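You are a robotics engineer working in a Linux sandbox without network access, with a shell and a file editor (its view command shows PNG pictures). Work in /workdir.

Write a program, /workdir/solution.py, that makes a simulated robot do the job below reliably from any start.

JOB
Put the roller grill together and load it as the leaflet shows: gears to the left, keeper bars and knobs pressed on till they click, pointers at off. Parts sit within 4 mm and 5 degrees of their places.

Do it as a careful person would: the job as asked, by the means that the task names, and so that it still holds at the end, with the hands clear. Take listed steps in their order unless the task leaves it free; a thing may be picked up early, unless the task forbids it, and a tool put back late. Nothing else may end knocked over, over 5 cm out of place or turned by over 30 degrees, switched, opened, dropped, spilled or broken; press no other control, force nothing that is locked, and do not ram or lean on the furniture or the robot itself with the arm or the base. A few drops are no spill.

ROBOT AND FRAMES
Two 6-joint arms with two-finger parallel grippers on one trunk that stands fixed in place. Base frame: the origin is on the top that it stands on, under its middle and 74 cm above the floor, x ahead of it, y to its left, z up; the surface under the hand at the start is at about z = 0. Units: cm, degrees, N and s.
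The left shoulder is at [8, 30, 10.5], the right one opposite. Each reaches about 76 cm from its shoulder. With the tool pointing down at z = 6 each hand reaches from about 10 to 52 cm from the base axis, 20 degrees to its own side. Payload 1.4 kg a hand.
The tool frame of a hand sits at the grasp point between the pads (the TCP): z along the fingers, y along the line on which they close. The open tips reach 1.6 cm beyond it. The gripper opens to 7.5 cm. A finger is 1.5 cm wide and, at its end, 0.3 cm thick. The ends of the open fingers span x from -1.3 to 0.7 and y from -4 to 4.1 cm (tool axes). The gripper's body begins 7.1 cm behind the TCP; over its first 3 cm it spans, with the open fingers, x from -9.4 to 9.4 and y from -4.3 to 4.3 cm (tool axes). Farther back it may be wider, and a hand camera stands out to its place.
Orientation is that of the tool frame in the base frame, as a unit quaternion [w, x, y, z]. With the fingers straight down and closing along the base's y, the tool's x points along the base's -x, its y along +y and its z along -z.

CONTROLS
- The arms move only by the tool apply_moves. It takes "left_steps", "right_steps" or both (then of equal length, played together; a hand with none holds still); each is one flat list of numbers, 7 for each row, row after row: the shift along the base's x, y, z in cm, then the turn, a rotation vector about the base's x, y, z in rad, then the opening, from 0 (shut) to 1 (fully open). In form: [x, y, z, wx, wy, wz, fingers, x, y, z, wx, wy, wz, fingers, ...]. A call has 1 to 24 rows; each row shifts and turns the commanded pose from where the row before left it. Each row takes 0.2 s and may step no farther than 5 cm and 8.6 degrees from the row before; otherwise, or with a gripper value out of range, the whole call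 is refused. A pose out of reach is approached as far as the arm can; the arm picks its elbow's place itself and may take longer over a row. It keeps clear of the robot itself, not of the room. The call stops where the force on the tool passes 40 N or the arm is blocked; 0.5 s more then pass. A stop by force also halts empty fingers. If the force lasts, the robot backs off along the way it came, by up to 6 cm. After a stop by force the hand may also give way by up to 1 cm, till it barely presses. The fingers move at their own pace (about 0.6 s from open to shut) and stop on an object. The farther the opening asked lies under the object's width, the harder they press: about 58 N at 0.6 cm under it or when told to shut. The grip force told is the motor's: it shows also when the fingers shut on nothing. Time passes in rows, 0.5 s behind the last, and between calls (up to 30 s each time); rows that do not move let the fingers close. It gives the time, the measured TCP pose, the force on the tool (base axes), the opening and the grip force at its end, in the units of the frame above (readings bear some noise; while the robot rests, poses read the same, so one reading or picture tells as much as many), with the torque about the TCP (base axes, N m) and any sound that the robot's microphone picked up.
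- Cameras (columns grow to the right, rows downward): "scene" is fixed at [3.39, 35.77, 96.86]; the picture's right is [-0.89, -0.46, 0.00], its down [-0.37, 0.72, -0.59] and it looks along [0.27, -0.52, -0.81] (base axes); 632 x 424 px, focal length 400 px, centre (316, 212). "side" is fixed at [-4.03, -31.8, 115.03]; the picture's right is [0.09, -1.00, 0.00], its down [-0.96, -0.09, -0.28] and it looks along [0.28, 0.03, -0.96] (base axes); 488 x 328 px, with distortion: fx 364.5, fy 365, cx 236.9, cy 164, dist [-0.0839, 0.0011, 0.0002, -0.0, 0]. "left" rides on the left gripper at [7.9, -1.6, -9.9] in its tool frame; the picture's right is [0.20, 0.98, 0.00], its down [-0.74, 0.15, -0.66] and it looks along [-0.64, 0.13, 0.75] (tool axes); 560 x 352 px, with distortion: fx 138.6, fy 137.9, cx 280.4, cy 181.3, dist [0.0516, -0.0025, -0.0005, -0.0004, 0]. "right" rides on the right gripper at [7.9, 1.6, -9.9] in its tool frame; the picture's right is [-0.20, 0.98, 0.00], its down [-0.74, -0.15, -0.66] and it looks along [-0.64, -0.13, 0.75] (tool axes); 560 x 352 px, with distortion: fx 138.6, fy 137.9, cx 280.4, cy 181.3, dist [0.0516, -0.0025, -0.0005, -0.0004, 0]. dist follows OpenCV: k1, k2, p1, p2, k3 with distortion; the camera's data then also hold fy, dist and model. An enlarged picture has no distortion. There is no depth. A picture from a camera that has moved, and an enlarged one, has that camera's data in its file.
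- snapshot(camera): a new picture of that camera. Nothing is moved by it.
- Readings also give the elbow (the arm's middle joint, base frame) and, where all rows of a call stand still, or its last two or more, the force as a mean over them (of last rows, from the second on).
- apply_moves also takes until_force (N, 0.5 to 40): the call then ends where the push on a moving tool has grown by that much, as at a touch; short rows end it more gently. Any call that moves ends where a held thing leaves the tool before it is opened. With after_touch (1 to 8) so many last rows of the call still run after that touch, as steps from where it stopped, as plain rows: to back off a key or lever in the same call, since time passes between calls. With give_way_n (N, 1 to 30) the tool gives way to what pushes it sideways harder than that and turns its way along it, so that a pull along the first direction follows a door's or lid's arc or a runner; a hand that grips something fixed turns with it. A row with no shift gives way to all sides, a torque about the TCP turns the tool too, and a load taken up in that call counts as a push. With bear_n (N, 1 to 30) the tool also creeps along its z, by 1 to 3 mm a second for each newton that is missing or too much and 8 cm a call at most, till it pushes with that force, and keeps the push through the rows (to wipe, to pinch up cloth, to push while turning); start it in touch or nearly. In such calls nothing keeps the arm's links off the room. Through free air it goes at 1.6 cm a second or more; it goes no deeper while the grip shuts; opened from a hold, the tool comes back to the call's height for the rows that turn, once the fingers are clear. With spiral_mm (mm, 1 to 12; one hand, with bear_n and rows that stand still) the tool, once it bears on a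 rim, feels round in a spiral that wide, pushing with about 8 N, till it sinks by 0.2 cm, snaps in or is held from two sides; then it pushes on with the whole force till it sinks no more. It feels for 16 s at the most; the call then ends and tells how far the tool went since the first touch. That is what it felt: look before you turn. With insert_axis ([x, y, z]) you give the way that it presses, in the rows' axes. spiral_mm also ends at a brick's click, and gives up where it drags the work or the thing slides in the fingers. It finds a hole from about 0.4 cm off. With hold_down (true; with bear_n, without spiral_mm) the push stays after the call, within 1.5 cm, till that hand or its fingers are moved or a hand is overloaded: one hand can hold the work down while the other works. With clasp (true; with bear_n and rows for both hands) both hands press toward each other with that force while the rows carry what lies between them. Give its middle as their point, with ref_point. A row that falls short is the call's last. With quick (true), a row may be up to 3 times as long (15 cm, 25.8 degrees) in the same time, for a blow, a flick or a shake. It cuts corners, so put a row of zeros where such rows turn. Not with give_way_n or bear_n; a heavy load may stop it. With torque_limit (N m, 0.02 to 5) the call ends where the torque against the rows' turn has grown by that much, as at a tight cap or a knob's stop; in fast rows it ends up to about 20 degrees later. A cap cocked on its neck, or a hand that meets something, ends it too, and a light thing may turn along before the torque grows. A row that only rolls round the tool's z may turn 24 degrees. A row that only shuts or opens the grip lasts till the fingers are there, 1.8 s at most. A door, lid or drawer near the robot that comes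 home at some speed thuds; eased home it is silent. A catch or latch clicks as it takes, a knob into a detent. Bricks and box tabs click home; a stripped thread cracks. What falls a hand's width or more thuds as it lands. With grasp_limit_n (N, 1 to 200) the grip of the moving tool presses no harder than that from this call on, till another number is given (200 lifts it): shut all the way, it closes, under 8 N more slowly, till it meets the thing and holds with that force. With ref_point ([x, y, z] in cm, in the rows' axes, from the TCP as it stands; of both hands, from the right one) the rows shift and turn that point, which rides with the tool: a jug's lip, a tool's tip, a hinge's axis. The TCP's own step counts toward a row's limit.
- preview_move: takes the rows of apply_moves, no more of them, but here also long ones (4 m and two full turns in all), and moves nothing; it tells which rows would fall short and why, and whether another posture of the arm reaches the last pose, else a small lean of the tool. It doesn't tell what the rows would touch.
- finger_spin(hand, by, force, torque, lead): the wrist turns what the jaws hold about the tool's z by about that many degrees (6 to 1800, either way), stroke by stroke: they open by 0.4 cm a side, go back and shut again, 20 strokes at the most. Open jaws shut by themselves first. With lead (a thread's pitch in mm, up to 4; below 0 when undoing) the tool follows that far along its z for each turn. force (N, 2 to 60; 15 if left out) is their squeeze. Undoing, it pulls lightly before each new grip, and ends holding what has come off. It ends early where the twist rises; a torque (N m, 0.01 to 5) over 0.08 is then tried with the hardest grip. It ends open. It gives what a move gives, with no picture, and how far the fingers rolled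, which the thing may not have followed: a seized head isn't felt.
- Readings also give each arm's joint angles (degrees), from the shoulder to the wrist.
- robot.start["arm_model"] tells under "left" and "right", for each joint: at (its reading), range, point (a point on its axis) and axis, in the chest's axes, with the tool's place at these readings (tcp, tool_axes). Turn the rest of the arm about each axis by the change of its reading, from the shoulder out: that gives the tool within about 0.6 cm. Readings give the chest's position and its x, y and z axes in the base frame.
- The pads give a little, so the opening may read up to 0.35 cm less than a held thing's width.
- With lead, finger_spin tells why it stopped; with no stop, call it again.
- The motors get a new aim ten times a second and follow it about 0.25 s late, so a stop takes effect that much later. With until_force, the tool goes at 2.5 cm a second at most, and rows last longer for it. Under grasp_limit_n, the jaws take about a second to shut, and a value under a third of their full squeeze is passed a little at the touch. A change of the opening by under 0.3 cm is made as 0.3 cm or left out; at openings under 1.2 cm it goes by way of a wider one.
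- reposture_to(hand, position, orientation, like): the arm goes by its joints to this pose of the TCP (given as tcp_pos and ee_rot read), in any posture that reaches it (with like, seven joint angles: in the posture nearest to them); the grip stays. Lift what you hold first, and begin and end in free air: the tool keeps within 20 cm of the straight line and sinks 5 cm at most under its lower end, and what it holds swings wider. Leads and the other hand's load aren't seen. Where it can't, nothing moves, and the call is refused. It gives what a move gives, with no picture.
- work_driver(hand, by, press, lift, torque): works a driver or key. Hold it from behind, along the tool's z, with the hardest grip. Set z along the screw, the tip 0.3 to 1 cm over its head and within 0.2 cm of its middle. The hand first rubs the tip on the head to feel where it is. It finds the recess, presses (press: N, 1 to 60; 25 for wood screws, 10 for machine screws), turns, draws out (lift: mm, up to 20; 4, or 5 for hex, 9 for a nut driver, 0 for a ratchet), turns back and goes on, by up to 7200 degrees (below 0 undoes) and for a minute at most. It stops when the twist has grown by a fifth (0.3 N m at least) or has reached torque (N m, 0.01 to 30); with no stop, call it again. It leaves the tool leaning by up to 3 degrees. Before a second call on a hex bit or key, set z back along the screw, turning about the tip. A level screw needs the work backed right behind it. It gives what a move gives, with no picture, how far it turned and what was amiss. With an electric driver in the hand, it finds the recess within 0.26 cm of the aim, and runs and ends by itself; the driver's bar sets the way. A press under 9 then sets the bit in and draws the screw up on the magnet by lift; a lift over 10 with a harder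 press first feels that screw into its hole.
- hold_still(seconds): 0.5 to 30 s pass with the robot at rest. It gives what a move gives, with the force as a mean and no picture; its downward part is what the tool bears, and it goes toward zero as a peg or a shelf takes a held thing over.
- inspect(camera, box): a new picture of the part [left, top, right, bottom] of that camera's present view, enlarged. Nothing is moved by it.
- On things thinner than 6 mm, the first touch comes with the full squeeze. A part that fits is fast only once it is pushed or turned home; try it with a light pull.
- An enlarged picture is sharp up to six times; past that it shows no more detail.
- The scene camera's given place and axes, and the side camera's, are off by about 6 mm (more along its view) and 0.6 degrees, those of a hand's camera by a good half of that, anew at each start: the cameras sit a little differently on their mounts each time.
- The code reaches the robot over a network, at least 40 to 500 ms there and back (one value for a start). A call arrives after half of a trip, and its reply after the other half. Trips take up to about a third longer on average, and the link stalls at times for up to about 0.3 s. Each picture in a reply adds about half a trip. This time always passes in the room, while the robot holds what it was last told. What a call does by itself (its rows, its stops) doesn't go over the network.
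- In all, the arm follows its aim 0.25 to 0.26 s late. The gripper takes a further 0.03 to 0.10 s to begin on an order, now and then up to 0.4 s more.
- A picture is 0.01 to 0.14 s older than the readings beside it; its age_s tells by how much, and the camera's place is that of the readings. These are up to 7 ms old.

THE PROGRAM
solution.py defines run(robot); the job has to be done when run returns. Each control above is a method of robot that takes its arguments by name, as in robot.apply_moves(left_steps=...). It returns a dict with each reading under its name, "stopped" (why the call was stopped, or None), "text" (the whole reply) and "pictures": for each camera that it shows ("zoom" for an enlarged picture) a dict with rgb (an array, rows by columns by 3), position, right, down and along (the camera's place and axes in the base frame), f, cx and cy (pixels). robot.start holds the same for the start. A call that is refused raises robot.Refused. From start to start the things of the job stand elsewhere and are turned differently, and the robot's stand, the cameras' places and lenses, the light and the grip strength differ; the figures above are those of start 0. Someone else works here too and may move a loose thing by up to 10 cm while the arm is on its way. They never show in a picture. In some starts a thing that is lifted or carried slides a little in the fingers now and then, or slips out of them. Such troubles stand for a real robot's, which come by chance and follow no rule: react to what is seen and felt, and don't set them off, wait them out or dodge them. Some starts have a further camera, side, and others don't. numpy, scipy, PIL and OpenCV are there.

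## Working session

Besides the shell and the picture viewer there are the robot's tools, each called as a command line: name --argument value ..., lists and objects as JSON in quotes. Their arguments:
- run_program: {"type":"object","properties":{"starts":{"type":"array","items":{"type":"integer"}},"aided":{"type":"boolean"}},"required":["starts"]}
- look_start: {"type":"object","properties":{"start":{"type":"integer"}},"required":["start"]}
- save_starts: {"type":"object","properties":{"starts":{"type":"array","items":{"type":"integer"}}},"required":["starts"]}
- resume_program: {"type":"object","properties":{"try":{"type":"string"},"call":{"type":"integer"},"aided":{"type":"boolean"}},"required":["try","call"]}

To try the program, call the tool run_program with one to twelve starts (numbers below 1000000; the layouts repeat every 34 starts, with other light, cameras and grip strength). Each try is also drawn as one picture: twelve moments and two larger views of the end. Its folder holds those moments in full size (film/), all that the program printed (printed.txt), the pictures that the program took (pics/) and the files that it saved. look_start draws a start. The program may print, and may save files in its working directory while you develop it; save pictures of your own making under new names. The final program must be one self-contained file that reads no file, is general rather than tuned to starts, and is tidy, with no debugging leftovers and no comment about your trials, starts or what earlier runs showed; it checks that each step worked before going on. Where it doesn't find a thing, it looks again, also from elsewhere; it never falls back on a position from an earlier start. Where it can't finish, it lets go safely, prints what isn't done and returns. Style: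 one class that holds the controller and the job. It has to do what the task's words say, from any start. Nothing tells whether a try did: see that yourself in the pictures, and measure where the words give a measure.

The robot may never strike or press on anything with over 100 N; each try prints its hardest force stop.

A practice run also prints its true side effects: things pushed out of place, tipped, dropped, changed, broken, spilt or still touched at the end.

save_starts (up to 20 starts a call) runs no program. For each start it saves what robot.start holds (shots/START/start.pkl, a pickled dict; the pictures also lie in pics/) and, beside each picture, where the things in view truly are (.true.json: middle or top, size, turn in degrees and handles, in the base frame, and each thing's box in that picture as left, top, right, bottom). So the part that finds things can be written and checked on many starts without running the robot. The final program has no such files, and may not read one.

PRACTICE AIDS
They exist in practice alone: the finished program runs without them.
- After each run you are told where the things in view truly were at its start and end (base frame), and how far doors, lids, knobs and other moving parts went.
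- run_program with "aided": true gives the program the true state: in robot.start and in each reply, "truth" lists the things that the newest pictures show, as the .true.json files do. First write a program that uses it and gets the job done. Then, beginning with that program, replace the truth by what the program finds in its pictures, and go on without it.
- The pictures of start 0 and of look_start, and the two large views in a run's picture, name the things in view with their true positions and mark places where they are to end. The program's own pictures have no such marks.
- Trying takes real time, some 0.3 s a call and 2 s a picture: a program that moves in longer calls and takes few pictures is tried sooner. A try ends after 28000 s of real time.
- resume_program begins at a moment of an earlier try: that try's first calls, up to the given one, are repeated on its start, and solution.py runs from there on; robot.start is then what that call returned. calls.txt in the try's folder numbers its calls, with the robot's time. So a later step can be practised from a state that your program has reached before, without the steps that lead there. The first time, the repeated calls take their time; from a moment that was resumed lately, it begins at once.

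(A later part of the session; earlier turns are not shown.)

```bash
cd /workdir && cat src/d_arm.py src/e_move.py
```

```text
# ---------------------------------------------------------------- the arms

JOINTS = [0, 1, 3, 4, 5, 6]
STRAIGHT_AHEAD = np.array([0, 0, 90, 0, 90, 0]) * DEGREE
FRICTION = np.array([0.45, 1.3, 1.0, 1.2, 1.2, 0.9]) * DEGREE
STIFFNESS = np.array([80, 80, 80, 10, 10, 10])
FINGER_BEADS = 48
ARM_DOUBT = spread(0.07, 0.003)
VIEW_DOUBT = spread(0.2, 0.006)
ARM_ERRORS = np.r_[np.array([1, 0.7, 0.7, 3, 2, 2]) * DEGREE, 0.3, 0.3, 0.4, [0.4 * DEGREE] * 3, 1, 1, 0.2]
GRIP_DOUBT = np.diag([0.4, 0.12, 0.3, 0.015, 0.05, 0.02]) ** 2


def make_arm(start, name):
    """An arm's model, with its angles counted from the posture that holds the hand straight ahead."""
    model = start["arm_model"][name]
    chest = frame(start["chest position"], np.transpose(start["chest axes"]))
    tool = chest @ frame(model["tcp"], Rotation.from_matrix(np.transpose(model["tool_axes"])).as_matrix())
    arm = Record(name=name, points=carry(chest, model["point"])[JOINTS], offsets=np.zeros(6), shift=np.zeros(3),
                 axes=unit(np.array(model["axis"])[JOINTS] @ chest[:3, :3].T))
    moves = links(arm, STRAIGHT_AHEAD - np.radians(model["at"])[JOINTS])
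    arm.points = np.array([carry(move, point) for move, point in zip(moves, arm.points)])
    arm.signs = np.sign([(move[:3, :3] @ axis).sum() for move, axis in zip(moves, arm.axes)])
    arm.axes = np.array([Z, Y, Y, Y, Z, X])
    arm.tool = moves[5] @ tool
    arm.wrist = np.r_[arm.points[4, :2], arm.points[5, 2]]
    arm.limits = np.sort((np.radians(model["range"])[JOINTS] - STRAIGHT_AHEAD[:, None]) * arm.signs[:, None]).T
    arm.limits[0, 2] = -62 * DEGREE
    arm.parked = np.array([np.sign(arm.points[0, 1]) * 65, -8, 0, 65, 0, 0]) * DEGREE
    arm.mount = arm.given_mount = inverse(tool) @ camera_pose(start["pictures"][name])
    arm.lags = np.array([-FRICTION, FRICTION])
    arm.opening, arm.load, arm.views = FULL_WIDTH, None, []
    return arm


def links(arm, angles):
    """How each of the six links has moved at these joint angles."""
    turns = turn(angles[..., None] * arm.axes)
    hinges = frame(arm.points - (turns @ arm.points[..., None])[..., 0], turns)
    hinges[..., 0, :3, 3] += arm.shift
    return list(itertools.accumulate(np.moveaxis(hinges, -3, 0), np.matmul))


def tool_at(arm, angles):
    return links(arm, angles)[5] @ arm.tool


def angles_for(arm, tools):
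    """The joint angles for tool poses, and how far they keep from the joints' ends (negative: out of reach)."""
    moves = tools @ inverse(arm.tool)
    wrist = carry(moves, arm.wrist) - arm.points[0] - arm.shift
    swing = np.arctan2(wrist[..., 1], wrist[..., 0])
    rest = turn(-swing[..., None] * Z) @ moves[..., :3, :3]
    pitch = np.arctan2(-rest[..., 2, 0], rest[..., 0, 0])
    shoulder, upper, fore, hand = np.diff(np.vstack([arm.points[:4], arm.wrist]), axis=0) @ (1, 0, -1j)
    span = length(wrist[..., :2]) - 1j * wrist[..., 2] - shoulder - hand * np.exp(1j * pitch)
    cosine = (abs(span) ** 2 - abs(upper) ** 2 - abs(fore) ** 2) / (2 * abs(upper * fore))
    elbow = np.arccos(np.clip(cosine, -1, 1)) - np.angle(fore / upper)
    lean = np.angle(span / (upper + fore * np.exp(1j * elbow)))
    angles = np.stack([swing, lean, elbow, pitch - lean - elbow, np.arcsin(np.clip(rest[..., 1, 0], -1, 1)),
                       np.arctan2(-rest[..., 1, 2], rest[..., 1, 1])], axis=-1)
    return angles, room(arm, angles)


def room(arm, angles):
    readings = angles - arm.offsets
    return np.minimum(readings - arm.limits[0], arm.limits[1] - readings).min(-1)


def hand_beads(arm, width):
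    """The fingers, the gripper's body and its camera as balls in the tool frame."""
    levels = [(1.45, -0.8, 0.28, 3), (0.8, -1.3, 0.36, 3), (0.1, -1.85, 0.45, 3), (-0.6, -2.4, 0.54, 3),
              (-1.7, -3.35, 1.0, 4), (-2.9, -4.4, 1.47, 4), (-4.1, -5.4, 1.95, 4)]
    blade = np.vstack([box(np.linspace(back, 0.7, count), [width / 2 + thick], [z]) for z, back, thick, count in levels])
    body = [box(np.linspace(-8.2, -0.4, 4), np.linspace(-half, half, 4), [z]) for half, z in ((width / 2 + 1.5, -6.5), (4, -8.6))]
    camera = carry(arm.mount, -1.8 * Z)
    return np.vstack([beads(blade), beads(blade * (1, -1, 1)), beads(np.vstack(body), 1.3), beads([camera], 2.6),
                      beads(np.linspace(camera, (-4.4, 0, -13), 5)[1:-1], 1.2), beads([(-4.4, 0, -13)], 3.6)])


def link_beads(arm, moves):
    """Upper arm, forearm and wrist as balls, for links that have moved like this."""
    upper, fore = np.linspace(*arm.points[1:3], 6)[1:], np.linspace(*arm.points[2:4], 6)[1:]
    return np.concatenate([carry(moves[1], upper), carry(moves[2], fore), carry(moves[3], [arm.wrist, arm.wrist + 6.5 * Z])], axis=-2), 4.5


def arm_blocks(arm):
    """An arm as an obstacle: its foot, its upper arm and the rest, each as (link, blocks)."""
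    foot, shoulder, elbow, wrist = arm.points[:4]
    return [(0, [block(*np.transpose([foot - 6 * Z, foot + 4 * Z]), 5.9)]), (1, [block(*np.transpose([shoulder, elbow]), 5.3)]),
            (2, [block(*np.transpose([elbow, wrist]), 4.5)]),
            (5, [block(*np.transpose([arm.wrist + (0, -5, -12), arm.wrist + (17, 5, 4)]), 2)])]


def backed_off(tools, rise, upright=False):
    """Tool poses that are raised by so much: upright, or else drawn up and a little back in the plane of the fingers."""
    return pose(rise * (Z if upright else unit(Z - tools[..., 2:3, 1] * tools[..., :3, 1] - 0.6 * tools[..., :3, 2]))) @ tools


def leaned_back(arm, angles, rise):
    """The joint angles after the shoulder alone has raised the hand by so much."""
    return angles - np.eye(6)[1] * rise / max(length(tool_at(arm, angles)[:2, 3] - arm.points[0, :2]), 20)


def rows_through(arm, aims):
    """The rows of apply_moves that lead an arm's command on through these joint readings."""
    tools = tool_at(arm, np.vstack([arm.aim, aims]))
    return np.c_[np.diff(tools[:, :3, 3], axis=0), twist(tools[1:] @ inverse(tools[:-1]))[:, 3:], np.full(len(aims), arm.opening / FULL_WIDTH)]


def eased(rows):
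    """Shares of a way that begin and end gently, where the longest step is about 1 / rows of it."""
    count = int(1.5 * rows) + 2
    return (1 - np.cos(np.arange(1, count + 1) * np.pi / count)) / 2


# ---------------------------------------------------------------- the controller and the job

LIFT = 3.5
RELAY_COST = 5
HOPELESS = 60
Setback = RuntimeError


def require(condition, trouble):
    if not condition:
        raise Setback(trouble)


class GrillBuilder:
    """Moves the arms, keeps track of what the hand cameras have seen, and does the job."""

    def __init__(self, robot):
        self.robot = robot
        self.random = np.random.default_rng(0)
        self.arms = [make_arm(robot.start, name) for name in ("left", "right")]
        self.grill = make_thing(GRILL, pose(35 * X))
        self.table, self.focus = block((-6, 74), (-40, 40), (-50, 50)), 35 * X
        self.things, self.ghosts, self.tried, self.trouble = [], [], [], None
        self.latched = self.grill_known = False
        self.state, self.state_doubt = np.zeros(33), np.diag(np.r_[ARM_ERRORS, ARM_ERRORS, 0, 0, 0]) ** 2
        self.unseen = [block((17, 75), (-200, 200), (0, 11.5)), block((47, 75), (-200, 200), (0, 18)), block((55, 75), (-200, 200), (0, 28))]
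        self.note(robot.start)
        for arm in self.arms:
            arm.aim = arm.angles.copy()

    def attempt(self, step, *arguments):
        """Runs a step and tells whether it worked."""
        try:
            step(*arguments)
        except Setback as trouble:
            self.trouble = trouble
            return False
        return True

    def other(self, arm):
        return self.arms[arm is self.arms[0]]

    def forget(self, thing):
        self.things = [other for other in self.things if other is not thing]

    def loose(self, *kinds):
        return [thing for thing in self.things if thing.seat is None and any(thing.kind is kind for kind in kinds)]

    def seated(self, *kinds):
        return [thing for thing in self.things if thing.seat is not None and any(thing.kind is kind for kind in kinds)]

    # ------------------------------------------------------------ moving

    def note(self, reply):
        self.reply = reply
        for sound in re.findall("snap|click|pop", " ".join(re.findall("^heard.*", reply["text"], re.MULTILINE))):
            self.latched = sound != "pop"
        for arm in self.arms:
            arm.readings = arm.signs * (np.radians(reply[f"{arm.name}_joint angles"])[JOINTS] - STRAIGHT_AHEAD)
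            arm.angles = arm.readings + arm.offsets
            arm.hand = tool_at(arm, arm.angles)
            arm.width = reply[f"{arm.name}_width"]
            if arm.load:
                arm.load.pose = arm.hand @ arm.load.grip

    def send(self, arm, aims, **options):
        """Commands these joint readings one after the other; false if the robot stopped on the way."""
        dense = []
        for first, last in itertools.pairwise([arm.aim, *aims]):
            step = twist(inverse(tool_at(arm, first)) @ tool_at(arm, last))
            dense += list(np.linspace(first, last, int(max(length(step[:3]) / 4.3, length(step[3:]) / 0.135)) + 2)[1:])
        for part in np.array_split(dense, (len(dense) + 23) // 24):
            self.note(self.robot.apply_moves(**{f"{arm.name}_steps": rows_through(arm, part).ravel().tolist()}, **options))
            stopped, short = self.reply["stopped"], "out of reach" in self.reply["text"]
            arm.aim = arm.readings if stopped or short else part[-1]
            if short:
                self.settle(arm)
            if stopped or short:
                break
        if arm.load and ("left the tool" in str(stopped) or arm.width < arm.load.width - 0.7):
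            thing, arm.load = arm.load, None
            self.forget(thing)
            raise Setback(f"the {thing.kind.name} slipped out of the fingers")
        return not (stopped or short)

    def settle(self, arm):
        """Makes the pose that the arm has reached its commanded one."""
        place = {name: self.reply[f"{arm.name}_{key}"] for name, key in (("position", "tcp_pos"), ("orientation", "ee_rot"), ("like", "joint angles"))}
        with contextlib.suppress(self.robot.Refused):
            self.note(self.robot.reposture_to(hand=arm.name, **{name: list(map(float, value)) for name, value in place.items()}))

    def drive(self, arm, path):
        """Leads the joints through these angles, aiming past each by the lag that its friction causes."""
        aims, reached, ways = [arm.aim], arm.angles, np.zeros(6)
        for angles in path:
            moving = np.abs(angles - reached) > 0.07 * DEGREE
            ways = np.where(moving, np.sign(angles - reached), ways)
            reached = np.where(moving, angles, reached)
            aim = np.clip(angles - arm.offsets + np.where(ways > 0, arm.lags[1], arm.lags[0]), *arm.limits)
            aims.append(np.where(moving, aim, aims[-1]))
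        require(self.send(arm, aims[1:]), f"the {arm.name} arm met something")
        for lags, way in zip(arm.lags, (-1, 1)):
            seen = way * np.clip(way * (arm.aim - arm.readings), -0.5 * FRICTION, 3 * FRICTION)
            lags += 0.8 * (ways == way) * (seen - lags)

    def miss(self, arm, angles):
        """How far the hand is from where these angles would put it."""
        return length(twist(inverse(arm.hand) @ tool_at(arm, angles)) * (1, 1, 1, 8, 8, 8))

    def slide(self, arm, tool, pace):
        """Moves the hand straight to a pose, by at most pace cm in a row."""
        way = twist(inverse(arm.hand) @ tool)
        path, spare = angles_for(arm, arm.hand @ untwist(eased(length(way * (1, 1, 1, 15, 15, 15)) / pace)[:, None] * way))
        require(spare.min() > -3 * DEGREE, f"the {arm.name} arm is at the end of its reach")
        self.drive(arm, path)

    def lift(self, arm, rise):
        """Raises the hand in a straight line as far as it reaches, and for the rest by the shoulder alone."""
        rises = rise * eased(rise / 0.9)
        path, spare = angles_for(arm, backed_off(arm.hand, rises[:, None], bool(arm.load)))
        count = np.cumprod(spare > 0).sum()
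        start, risen = (path[count - 1], rises[count - 1]) if count else (arm.angles, 0)
        self.drive(arm, [*path[:count], *(leaned_back(arm, start, height - risen) for height in rises[count:])])

    def steer(self, arm, grip, goal, tolerance, tries):
        """Brings a frame that rides with the hand to a pose whose z is the way in.

        Small misses are made up by shoulder and wrist alone, which place the hand more finely than the other joints.
        """
        def misses(angles):
            return twist(inverse(goal) @ tool_at(arm, angles) @ grip) * (1, 1, 0.6, 3, 3, 10)

        fine = np.eye(6)[[1, 3, 4, 5]]
        for _ in range(tries):
            miss = misses(arm.angles)
            if length(miss) < tolerance:
                break
            slopes = (misses(arm.angles + 1e-4 * fine) - miss) / 1e-4
            angles = arm.angles - np.linalg.lstsq(slopes.T, miss, rcond=None)[0] @ fine
            if length(misses(angles)) < 0.7 * tolerance and np.abs(angles - arm.angles).max() < 3 * DEGREE and room(arm, angles) > 0:
                self.drive(arm, np.linspace(arm.angles, angles, 3)[1:])
            else:
                self.slide(arm, goal @ inverse(grip), 0.7)

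    def bear(self, arm, point, force):
        """Pushes straight down through a point with about this force, by the give of the joints; false if it is stopped."""
        rise = carry(tool_at(arm, arm.angles + 1e-4 * np.eye(6)) @ inverse(arm.hand), point)[:, 2] - point[2]
        gives = -force * rise / 1e-4 / 100 / STIFFNESS
        return self.send(arm, np.linspace(arm.aim, arm.readings + gives + FRICTION * np.tanh(gives / FRICTION), 6)[1:])

    def set_fingers(self, arm, opening, force=200):
        arm.opening = min(opening, FULL_WIDTH)
        self.send(arm, [arm.aim], grasp_limit_n=force)

    def clearance(self, arm, angles, opening, load=None, ignored=None, floor=0.0, planned=False):
        """For stacked joint angles: where the beads of hand, load and arm are, and how far from any obstacle.

        For a move that is only planned, the other arm counts as parked.
        """
        balls = hand_beads(arm, opening)
        if load:
            balls = np.vstack([balls, np.c_[carry(load.grip, load.kind.balls[:, :3]), load.kind.balls[:, 3]]])
        moves, as_read = links(arm, angles), links(arm, angles - arm.offsets)
        points, radii = carry(moves[5] @ arm.tool, balls[:, :3]), balls[:, 3]
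        own = np.min([distance(carry(inverse(as_read[link]) @ as_read[5] @ arm.tool, balls[:, :3]), blocks)
                      for link, blocks in arm_blocks(arm)[:2]], axis=0)
        limbs, radius = link_beads(arm, moves)
        points = np.concatenate([points, limbs], axis=-2)
        gaps = points[..., 2] - floor
        gaps[..., :len(radii)] = np.minimum(gaps[..., :len(radii)], own)
        other = self.other(arm)
        obstacles = [(np.eye(4), ROOM + self.unseen)]
        obstacles += [(links(other, other.parked if planned else other.angles)[link], np.add(blocks, 1.5 * np.eye(7)[6]))
                      for link, blocks in arm_blocks(other)]
        obstacles += [(thing.pose, thing.kind.blocks) for thing in self.things if thing is not load and thing is not ignored]
        for place, blocks in obstacles:
            local = carry(inverse(place), points.reshape(-1, 3)).reshape(points.shape)
            near = distance(local, [around(blocks)]) < 8
            gaps[near] = np.minimum(gaps[near], distance(local[near], blocks))
        return points, gaps - np.r_[radii, np.full(limbs.shape[-2], radius)]

    def routes(self, arm, goal, margin):
        """Curves of joint angles to the goal that keep off all obstacles, the more direct ones first."""
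        shares = np.r_[0, eased(22)]
        weights = np.c_[(1 - shares) ** 3, 3 * shares * (1 - shares) ** 2, 3 * shares ** 2 * (1 - shares), shares ** 3]
        for scatter in (0, 0.1, 0.2, 0.3, 0.3, 0.45, 0.45, 0.6, 0.6, 0.9, 0.9, 1.2, 1.2):
            knots = np.tile(np.linspace(arm.angles, goal, 4), (20 if scatter else 1, 1, 1))
            knots[:, 1:3] += scatter * self.random.normal((0, -0.7, -0.2, 0.3, 0, 0), (0.4, 0.6, 0.6, 0.7, 0.4, 0.6), (len(knots), 2, 6))
            knots[:, 1:3] = np.clip(knots[:, 1:3], *(arm.limits + arm.offsets + [[4 * DEGREE], [-4 * DEGREE]]))
            curves = weights @ knots
            points, gaps = self.clearance(arm, curves, arm.opening, arm.load)
            leaving, nearing = (gaps[:, [end]] - 0.3 + 0.25 * length(points - points[:, [end]]) for end in (0, -1))
            clear = (gaps > np.minimum(margin, np.minimum(leaving, nearing))).all((1, 2))
            if clear.any():
                yield curves[np.where(clear, length(np.diff(points, axis=1)).sum((1, 2)), np.inf).argmin()]

    def allowed(self, arm, curve):
        """Whether the robot would follow a curve of joint angles to its end."""
        rows = rows_through(arm, np.clip(curve[2::2] - arm.offsets, *arm.limits))
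        try:
            return "fall short" not in self.robot.preview_move(**{f"{arm.name}_steps": rows.ravel().tolist()})["text"]
        except self.robot.Refused:
            return False

    def travel(self, arm, goals):
        """Takes the arm to the first of these postures to which there is a free way."""
        curves = (curve for margin in (3, 1.2) for goal in goals for curve in itertools.islice(self.routes(arm, goal, margin), 3))
        curve = next((curve for curve in curves if self.allowed(arm, curve)), None)
        require(curve is not None, f"there is no free way for the {arm.name} arm")
        tools = tool_at(arm, curve)
        steps = twist(inverse(tools[:-1]) @ tools[1:])
        rows = np.r_[0, np.cumsum(np.maximum(length(steps[:, :3]) / 4, length(steps[:, 3:]) / 0.125) + 1e-6)]
        legs = int(rows[-1] / 14) + 1
        for leg in range(legs):
            marks = (leg + eased(rows[-1] / legs)) * rows[-1] / legs
            self.drive(arm, np.transpose([np.interp(marks, rows, angles) for angles in curve.T]))
        for _ in range(2):
            if self.miss(arm, curve[-1]) > 0.8:
                self.drive(arm, curve[-1:])

    def park(self, arm):
        """Folds an arm up, turned away from the other one."""
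        if self.miss(arm, arm.parked) > 4:
            self.travel(arm, [arm.parked])

    def hover(self, arm, tool):
        """Takes the hand to a pose a little above this one."""
        self.park(self.other(arm))
        angles, spare = angles_for(arm, pose(np.outer((4, 0, 1), Z)) @ tool)
        goals = np.array([angles[0], leaned_back(arm, angles[1], 4), angles[2]])[spare > 0]
        self.travel(arm, goals[self.clearance(arm, goals, arm.opening, arm.load)[1].min(1) > 0])
```

```bash
cd /workdir && cat src/f_see.py
```

```text
    # ------------------------------------------------------------ looking

    def look_from_above(self, arm, points, reach):
        """Takes the hand camera to a steep view of these points past the fingers, unlike its earlier ones."""
        self.park(self.other(arm))
        count = 6000
        slants = self.random.normal(0, 0.45, (count, 3)) * (1, 1, 0)
        ranges = reach * self.random.uniform(0.8, 1.3, count)
        asides = self.random.normal(0, (0.22, 0.18, 0), (count, 3))
        sights = pose(points.mean(0), slants) @ spins(Z, self.random.uniform(-np.pi, np.pi, count)) @ pose(ranges[:, None] * Z, np.pi * X)
        tools = sights @ pose(vectors=asides + 0.2 * Y) @ pose(-arm.mount[:3, 3])
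        angles, spare = angles_for(arm, tools)
        local = carry(inverse(tools @ arm.mount), points)
        beyond = np.abs(local[..., :2] / np.maximum(local[..., 2:], 1) + (0, 0.55)) - (1.55, 0.58)
        costs = 4 * length(slants) ** 2 + 3 * np.abs(np.log(ranges / reach)) + length(asides * (2, 3, 0)) ** 2
        costs += 30 * np.clip(beyond.max(-1), 0, 0.4).mean(-1) + 0.3 * length(angles - arm.angles)
        costs += sum(3 * np.exp(-length((angles - past) * (2, 2, 2, 1.5, 1.5, 1)) ** 2) for past in arm.views[-8:])
        goals = angles[[index for index in np.argsort(costs) if spare[index] > 4 * DEGREE][:200]]
        self.travel(arm, goals[self.clearance(arm, goals, arm.opening, arm.load)[1].min(1) > 4][:3])
        arm.views.append(arm.angles)

    def look_near(self, points, reach):
        """Takes the camera of the nearer free arm to a view of these points, and gives that arm."""
        for arm in sorted(self.arms, key=lambda arm: length(arm.points[0] - points.mean(0))):
            if not arm.load and self.attempt(self.look_from_above, arm, points, reach):
                return arm
        raise self.trouble

    def picture(self, arm, points):
        """A view from the hand camera that is enlarged to show these points."""
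        eye, lens = arm.hand @ arm.mount, self.robot.start["pictures"][arm.name]
        local = carry(inverse(eye), points)
        flat = np.clip(local[:, :2] / np.maximum(local[:, 2:], 0.1), -2, 2)
        pixels = (lens["cx"], lens["cy"]) + lens["f"] * flat * (1 + lens["dist"][0] * length(flat)[:, None] ** 2)
        size = np.array(lens["rgb"].shape[1::-1])
        low, high = np.clip([pixels.min(0) - 6, pixels.max(0) + 6], 0, size)
        half = np.maximum((high - low) / 2, size / 10)
        middle = np.clip((low + high) / 2, half, size - half)
        reply = self.robot.inspect(camera=arm.name, box=np.r_[middle - half, middle + half].round().astype(int).tolist())
        view = make_view(reply["pictures"]["zoom"], eye)
        view.screens = [(make_shape(gripper_solids(arm.width), 20), arm.hand, 0.25)]
        return view

    def best_fit(self, view, shape, guess, doubt, screens, tries, enough=0.75, least=0.0):
        """The best of several fits, which begin at the guess and at likely poses around it, as long as the score gives hope."""
        best = fit(view, shape, guess, doubt, screens)
        for count in range(1, tries):
            if best.score > enough or best.score < max(least, 0.6 * count / tries):
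                break
            start = guess @ untwist(self.random.multivariate_normal(np.zeros(6), doubt))
            best = max(best, fit(view, shape, guess, doubt, screens, start), key=lambda item: item.score)
        return best

    def screens(self, *ignored):
        """All known things but these, as what may hide something else."""
        return [(thing.kind.shape, thing.pose, 0.15) for thing in self.things if not any(thing is other for other in ignored)]

    def grill_shape(self):
        return joined(GRILL.shape, [(thing.kind.shape, thing.seat) for thing in self.seated(*PARTS[1:])])

    def move_grill(self, place):
        self.grill.pose = place
        for thing in self.seated(*PARTS):
            thing.pose = place @ thing.seat

    # ------------------------------------------------------------ calibrating the arms on the grill

    def calibrate(self):
        """Learns how each arm differs from its model, from views of its fingers and of the grill.

        For each arm the state holds the joints' offsets, the camera's offset on its mount and the foot's shift;
        then come the grill's x, y and heading.
        """
        for arm in self.arms:
            self.park(arm)
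        for arm in self.arms:
            good = 0
            for count in range(16):
                if good < 6 and self.attempt(self.look_from_above, arm, self.grill_bounds(0 if self.things else 10), 35 if self.things else 40):
                    if count < 2:
                        self.learn_from_fingers(arm)
                    good += self.learn_from_grill(arm, self.picture(arm, self.grill_bounds(6 if good else 28)))
            require(good >= 3, f"the {arm.name} camera can't make out the grill")

    def grill_bounds(self, margin):
        return bounds(GRILL, self.grill.pose, margin)

    def own_state(self, arm, states):
        return states[..., 15:30] if arm is self.arms[1] else states[..., :15]

    def learn_from_fingers(self, arm):
        view = self.picture(arm, carry(arm.hand, FINGERS.shape.corners))
        view.screens = [(make_shape([(box((-9, 0.8), (-8, 8), (-9, -4.6)), DARK)], 20), arm.hand, 0)]
        self.learn(view, FINGERS.shape, [], lambda states: inverse(arm.given_mount @ untwist(self.own_state(arm, states)[..., 6:12])),
                   (self.state, self.state_doubt), spread(0.02, 0.001), 0.5)

    def learn_from_grill(self, arm, view):
        """Fits the grill where it was, or else where its red box shows; false if neither works."""
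        def grill_poses(states):
            return pose(states[..., 30:] * (1, 1, 0), states[..., 30:] * (0, 0, 1))

        def predict(states):
            own = self.own_state(arm, states)
            hands = pose(own[..., 12:] - arm.shift) @ tool_at(arm, arm.readings + own[..., :6])
            return inverse(hands @ arm.given_mount @ untwist(own[..., 6:12])) @ grill_poses(states)

        beliefs = [(self.state, self.state_doubt)] if self.things else []
        beliefs += [(np.r_[self.state[:30], place[:2, 3], heading(place)], block_diag(self.state_doubt[:30, :30], np.diag([2, 2, 0.08]) ** 2))
                    for place in spot_grill(view)]
        for belief in beliefs:
            screens = [(pan.kind.shape, view.eye @ predict(belief[0]) @ pan.seat, 0.15) for pan in self.seated(PAN)]
            if self.learn(view, self.grill_shape(), screens, predict, belief, spread_from(inverse(predict(belief[0])), ARM_DOUBT), 0.68):
                self.things = self.things or [self.grill]
                self.move_grill(grill_poses(self.state))
                return True
        return False

    def learn(self, view, shape, screens, predict, belief, noise, enough):
        """A Kalman update from a fit of a shape, whose pose before the camera follows from the state by predict."""
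        def slopes(state):
            return twist(inverse(predict(state)) @ predict(state + 1e-5 * np.eye(len(state)))).T / 1e-5

        prior, doubt = belief
        expected = slopes(prior) @ doubt @ slopes(prior).T + noise
        found = self.best_fit(view, shape, view.eye @ predict(prior), 3 * expected, screens, 40, enough + 0.05)
        seen, state = inverse(view.eye) @ found.pose, prior
        surprise = twist(inverse(predict(prior)) @ seen)
        if found.score < enough or found.share < 0.4 or surprise @ np.linalg.solve(expected + found.doubt, surprise) > 60:
            return False
        for _ in range(3):
            slope = slopes(state)
            gain = doubt @ slope.T @ np.linalg.inv(slope @ doubt @ slope.T + found.doubt + noise)
            state = prior + gain @ (twist(inverse(predict(state)) @ seen) + slope @ (state - prior))
        self.state, self.state_doubt = state, doubt - gain @ slope @ doubt
        for arm in self.arms:
            own = self.own_state(arm, state)
            arm.offsets, arm.mount, arm.shift = own[:6], arm.given_mount @ untwist(own[6:12]), own[12:]
        self.note({**self.reply, "text": ""})
        return True

    # ------------------------------------------------------------ finding things

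    def find_grill(self):
        """Looks where the grill stands now."""
        self.state_doubt[30:, 30:] += np.diag([0.3, 0.3, 0.015]) ** 2
        for count in range(6):
            arm = self.look_near(self.grill_bounds(4), 32 + 2 * count)
            view = self.picture(arm, self.grill_bounds(8 + 4 * count))
            if self.learn_from_grill(arm, view):
                self.grill_known = True
                return
        raise Setback("the grill can't be made out")

    def find_leaflet(self):
        """Finds the leaflet that stands behind the grill, so that the arms can keep off it; the table lies evenly about it."""
        foot, lean = pose((52, self.grill.pose[1, 3] + 4, 0), -np.pi / 2 * Z), spins(X, -30 * DEGREE)
        doubt = spread_from(inverse(lean), np.diag([6, 4, 0.2, 0.006, 0.006, 0.05]) ** 2)
        for _ in range(8):
            arm = self.look_near(carry(foot @ lean, LEAFLET.shape.corners * (1.2, 1, 1)), 38)
            view = self.picture(arm, carry(foot @ lean, LEAFLET.shape.corners * (1.7, 1, 1.25)))
            found = self.best_fit(view, LEAFLET.shape, foot @ lean, doubt, self.screens(), 80, 0.84)
            if found.score > 0.76 and found.share > 0.5:
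                self.things.append(make_thing(LEAFLET, found.pose))
                self.table = block((-6, 74), found.pose[1, 3] + (-50, 50), (-50, 50))
                self.unseen = [block((0, 75), (-200, 200), (0, 4))]
                return
        raise Setback("the leaflet can't be made out, so the arms can't keep off it")

    def missing(self, kind):
        return len(kind.seats) - len(self.loose(kind)) - len(self.seated(kind))

    def search(self, kinds, first=(), least=0):
        """Surveys these spots and then the whole table, till it has taken so many views and all things of these kinds are known."""
        sides, middle = [(22, -38, 0), (52, -38, 0), (52, 32, 0), (22, 32, 0)], [(22, 0, 0), (52, 0, 0)]
        again = np.array([*sides, *middle, *sides, *sides, *middle]) + self.random.uniform(-8, 8, (16, 3)) * (1, 1, 0)
        for count, spot in enumerate([*first, *(np.vstack([sides, again]) + self.grill.pose[1, 3] * Y)]):
            if count >= least and not any(map(self.missing, kinds)):
                break
            self.attempt(self.survey, spot, 30 if count < len(first) else 38, kinds if count < least else [])

    def survey(self, spot, reach, kinds):
        """Looks at the table around a spot: checks the loose things that are known, and seeks missing ones and those of these kinds."""
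        region = spot + box(*[np.linspace(-reach / 2, reach / 2, 3)] * 2, [0])
        self.take_stock(self.picture(self.look_near(region, reach), spot + 1.15 * (region - spot)), spot, reach / 2 + 7, kinds)

    def take_stock(self, view, spot, reach, kinds):
        view.screens += self.screens(*self.loose(*PARTS, *STANDS))
        finds = []
        for thing in self.loose(*PARTS):
            found = self.fit_on_table(view, thing.kind, thing.pose, 0.5)
            if found.share > 0.75 and found.score < 0.6:
                self.forget(thing)
            finds.append((thing.kind, found))
        for kind in PARTS:
            if self.missing(kind) or any(kind is other for other in kinds):
                guesses = propose(view, kind, spot + (kind.height + kind.raised / 2) * Z, reach)[:6 + 4 * self.missing(kind)]
                finds += [(kind, self.fit_on_table(view, kind, guess, 0.35, rise=0.2 + kind.raised / 2)) for guess in guesses]
        self.sort_in(PARTS, finds, 0.62)
        view.screens += [(thing.kind.shape, thing.pose, 0.2) for thing in self.loose(*PARTS)]
        finds = []
        for stand, (kind, racks) in zip(STANDS, RACKS):
            for thing, rack in itertools.product(self.loose(kind), racks):
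                guess = pose(thing.pose[:3, 3] * (1, 1, 0), heading(thing.pose) * Z) @ pose(rack + stand.height * Z)
                finds.append((stand, self.fit_on_table(view, stand, guess, 0.4)))
        self.sort_in(STANDS, finds, 0.4)

    def fit_on_table(self, view, kind, guess, shift, screens=(), rise=0.25):
        doubt = spread(shift, kind.lean, rise, shift / length(kind.shape.corners).max())
        return self.best_fit(view, kind.shape, guess, doubt + spread_from(inverse(guess) @ view.eye, VIEW_DOUBT), screens, 5, kind.sure, 0.45)

    def sort_in(self, kinds, finds, least):
        """Of the known loose things and the finds that show by at least this share, keeps the best seen that go together.

        A find counts for less where a closer look has not shown such a thing.
        """
        things = [make_thing(kind, levelled(kind, found.pose), found.score - 0.1 * (1 - found.share)) for kind, found in finds if found.share > least]
        for thing, ghost in itertools.product(things, self.ghosts):
            thing.score -= 0.04 * (thing.kind is ghost.kind and overlap(thing, ghost))
        things = self.loose(*kinds) + [thing for thing in things if thing.score > thing.kind.sure]
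        for thing in things:
            self.forget(thing)
        for thing in sorted(things, key=lambda thing: thing.kind.sure - thing.score):
            if self.missing(thing.kind) and not any(overlap(thing, other) for other in self.loose(*kinds)):
                self.things.append(thing)

    # ------------------------------------------------------------ looking closely

    def sight_loose(self, arm, thing, first):
        """Measures a thing that lies under the hand; at the first look also which way round it lies, and its neighbours."""
        kind = thing.kind
        view = self.picture(arm, bounds(kind, thing.pose, 4 if first else 2))
        neighbours = [other for other in self.loose(*PARTS) if other is not thing
                      and distance(carry(inverse(other.pose), arm.hand[:3, 3] * (1, 1, 0)), other.kind.blocks) < 8]
        for item in [*neighbours, thing] if first else [thing]:
            guesses = item.pose @ (item.kind.turns if first and item is thing else np.eye(4)[None])
            shift, rise = (0.5, 0.4 + item.kind.raised / 2) if first else (0.15, 0.1)
            found = max((self.fit_on_table(view, item.kind, guess, shift, self.screens(item), rise) for guess in guesses),
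                        key=lambda found: found.score)
            seen = found.score > 0.62 and found.share > 0.3
            if seen:
                item.pose = levelled(item.kind, found.pose)
        if not seen:
            self.forget(thing)
            self.ghosts.append(thing)
        require(seen, f"the {kind.name} isn't where it was seen")

    def sight_load(self, arm, view):
        """Measures how the held thing lies in the fingers, between which it can slide and swivel."""
        thing = arm.load
        guess, unchanged = untwist(twist(thing.grip @ inverse(thing.ideal)) * (1, 0, 1, 0, 1, 0)) @ thing.ideal, False
        for scale in (1, 3):
            doubt = spread_from(inverse(guess), GRIP_DOUBT * np.square((scale, 1, scale, 1, scale, 1))) + spread(0, 0, 0, thing.kind.twirl)
            found = self.best_fit(view, thing.kind.shape, arm.hand @ guess, doubt, self.screens(thing), 8)
            if found.score > 0.58 and found.share > 0.2:
                thing.pose, thing.grip = found.pose, inverse(arm.hand) @ found.pose
                return
            unchanged |= found.share < 0.3 or (found.score > 0.48 and length(found.pose[:3, 3] - thing.pose[:3, 3]) < 0.4)
        require(unchanged, f"the {thing.kind.name} doesn't lie in the fingers as it should")

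    def sight_grill(self, view, first):
        """Measures where the grill stands for this posture of the arm; after the first look, little can have changed."""
        guess, doubt = self.grill.pose, spread(0.15, 0.004)
        if first:
            guess = pose(guess[:3, 3] * (1, 1, 0), heading(guess) * Z)
            doubt = spread(0.4, 0, 0, 0.02) + spread_from(inverse(guess) @ view.eye, VIEW_DOUBT)
        found = self.best_fit(view, self.grill_shape(), guess, doubt, self.screens(self.grill, *self.seated(*PARTS[1:])), 8)
        require(found.score > (0.52 if self.grill_known else 0.64), "the grill isn't where it was seen")
        self.grill_known = True
        if found.score > (0.52 if first else 0.6):
            self.move_grill(found.pose)

    def sight_seat(self, arm, seat, first=False):
        """Measures the held thing and the grill in one picture, and gives the thing's offset from its seat."""
        thing, region = arm.load, carry(self.grill.pose, seat[:3, 3] + box((-9, 9), (-9, 9), [0]))
        view = self.picture(arm, np.vstack([bounds(thing.kind, thing.pose, 0), region, *[self.grill_bounds(0)] * first]))
        self.sight_load(arm, self.picture(arm, bounds(KNOB, thing.pose, 0.5)) if thing.kind is KNOB else view)
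        self.sight_grill(view, first)
        return offset(thing.kind, thing.pose, self.grill.pose @ seat)

    def check_seat(self, arm, thing, seat):
        """Checks that a thing which was let go sits in its seat."""
        kind, corners = thing.kind, thing.kind.shape.corners
        view = self.picture(arm, carry(self.grill.pose @ seat, corners + 7 * np.sign(corners)))
        self.sight_grill(view, True)
        goal = self.grill.pose @ seat
        if kind is KNOB:
            view = self.picture(arm, bounds(kind, goal, 1))
        found = self.best_fit(view, kind.shape, goal, spread(0.25, 0.02, 0.2, 0.3 / length(corners).max()), self.screens(thing), 8)
        error = offset(kind, found.pose, goal)
        require(found.score > 0.58 and found.share > 0.25, f"the {kind.name} doesn't show in its place")
        thing.pose = found.pose
        require(length(error[:3] * (1, 1, 0.5 if kind.clicks else 1)) < kind.slack and length(error[3:]) < 3.7 * DEGREE,
                f"the {kind.name} doesn't sit in its place")
```

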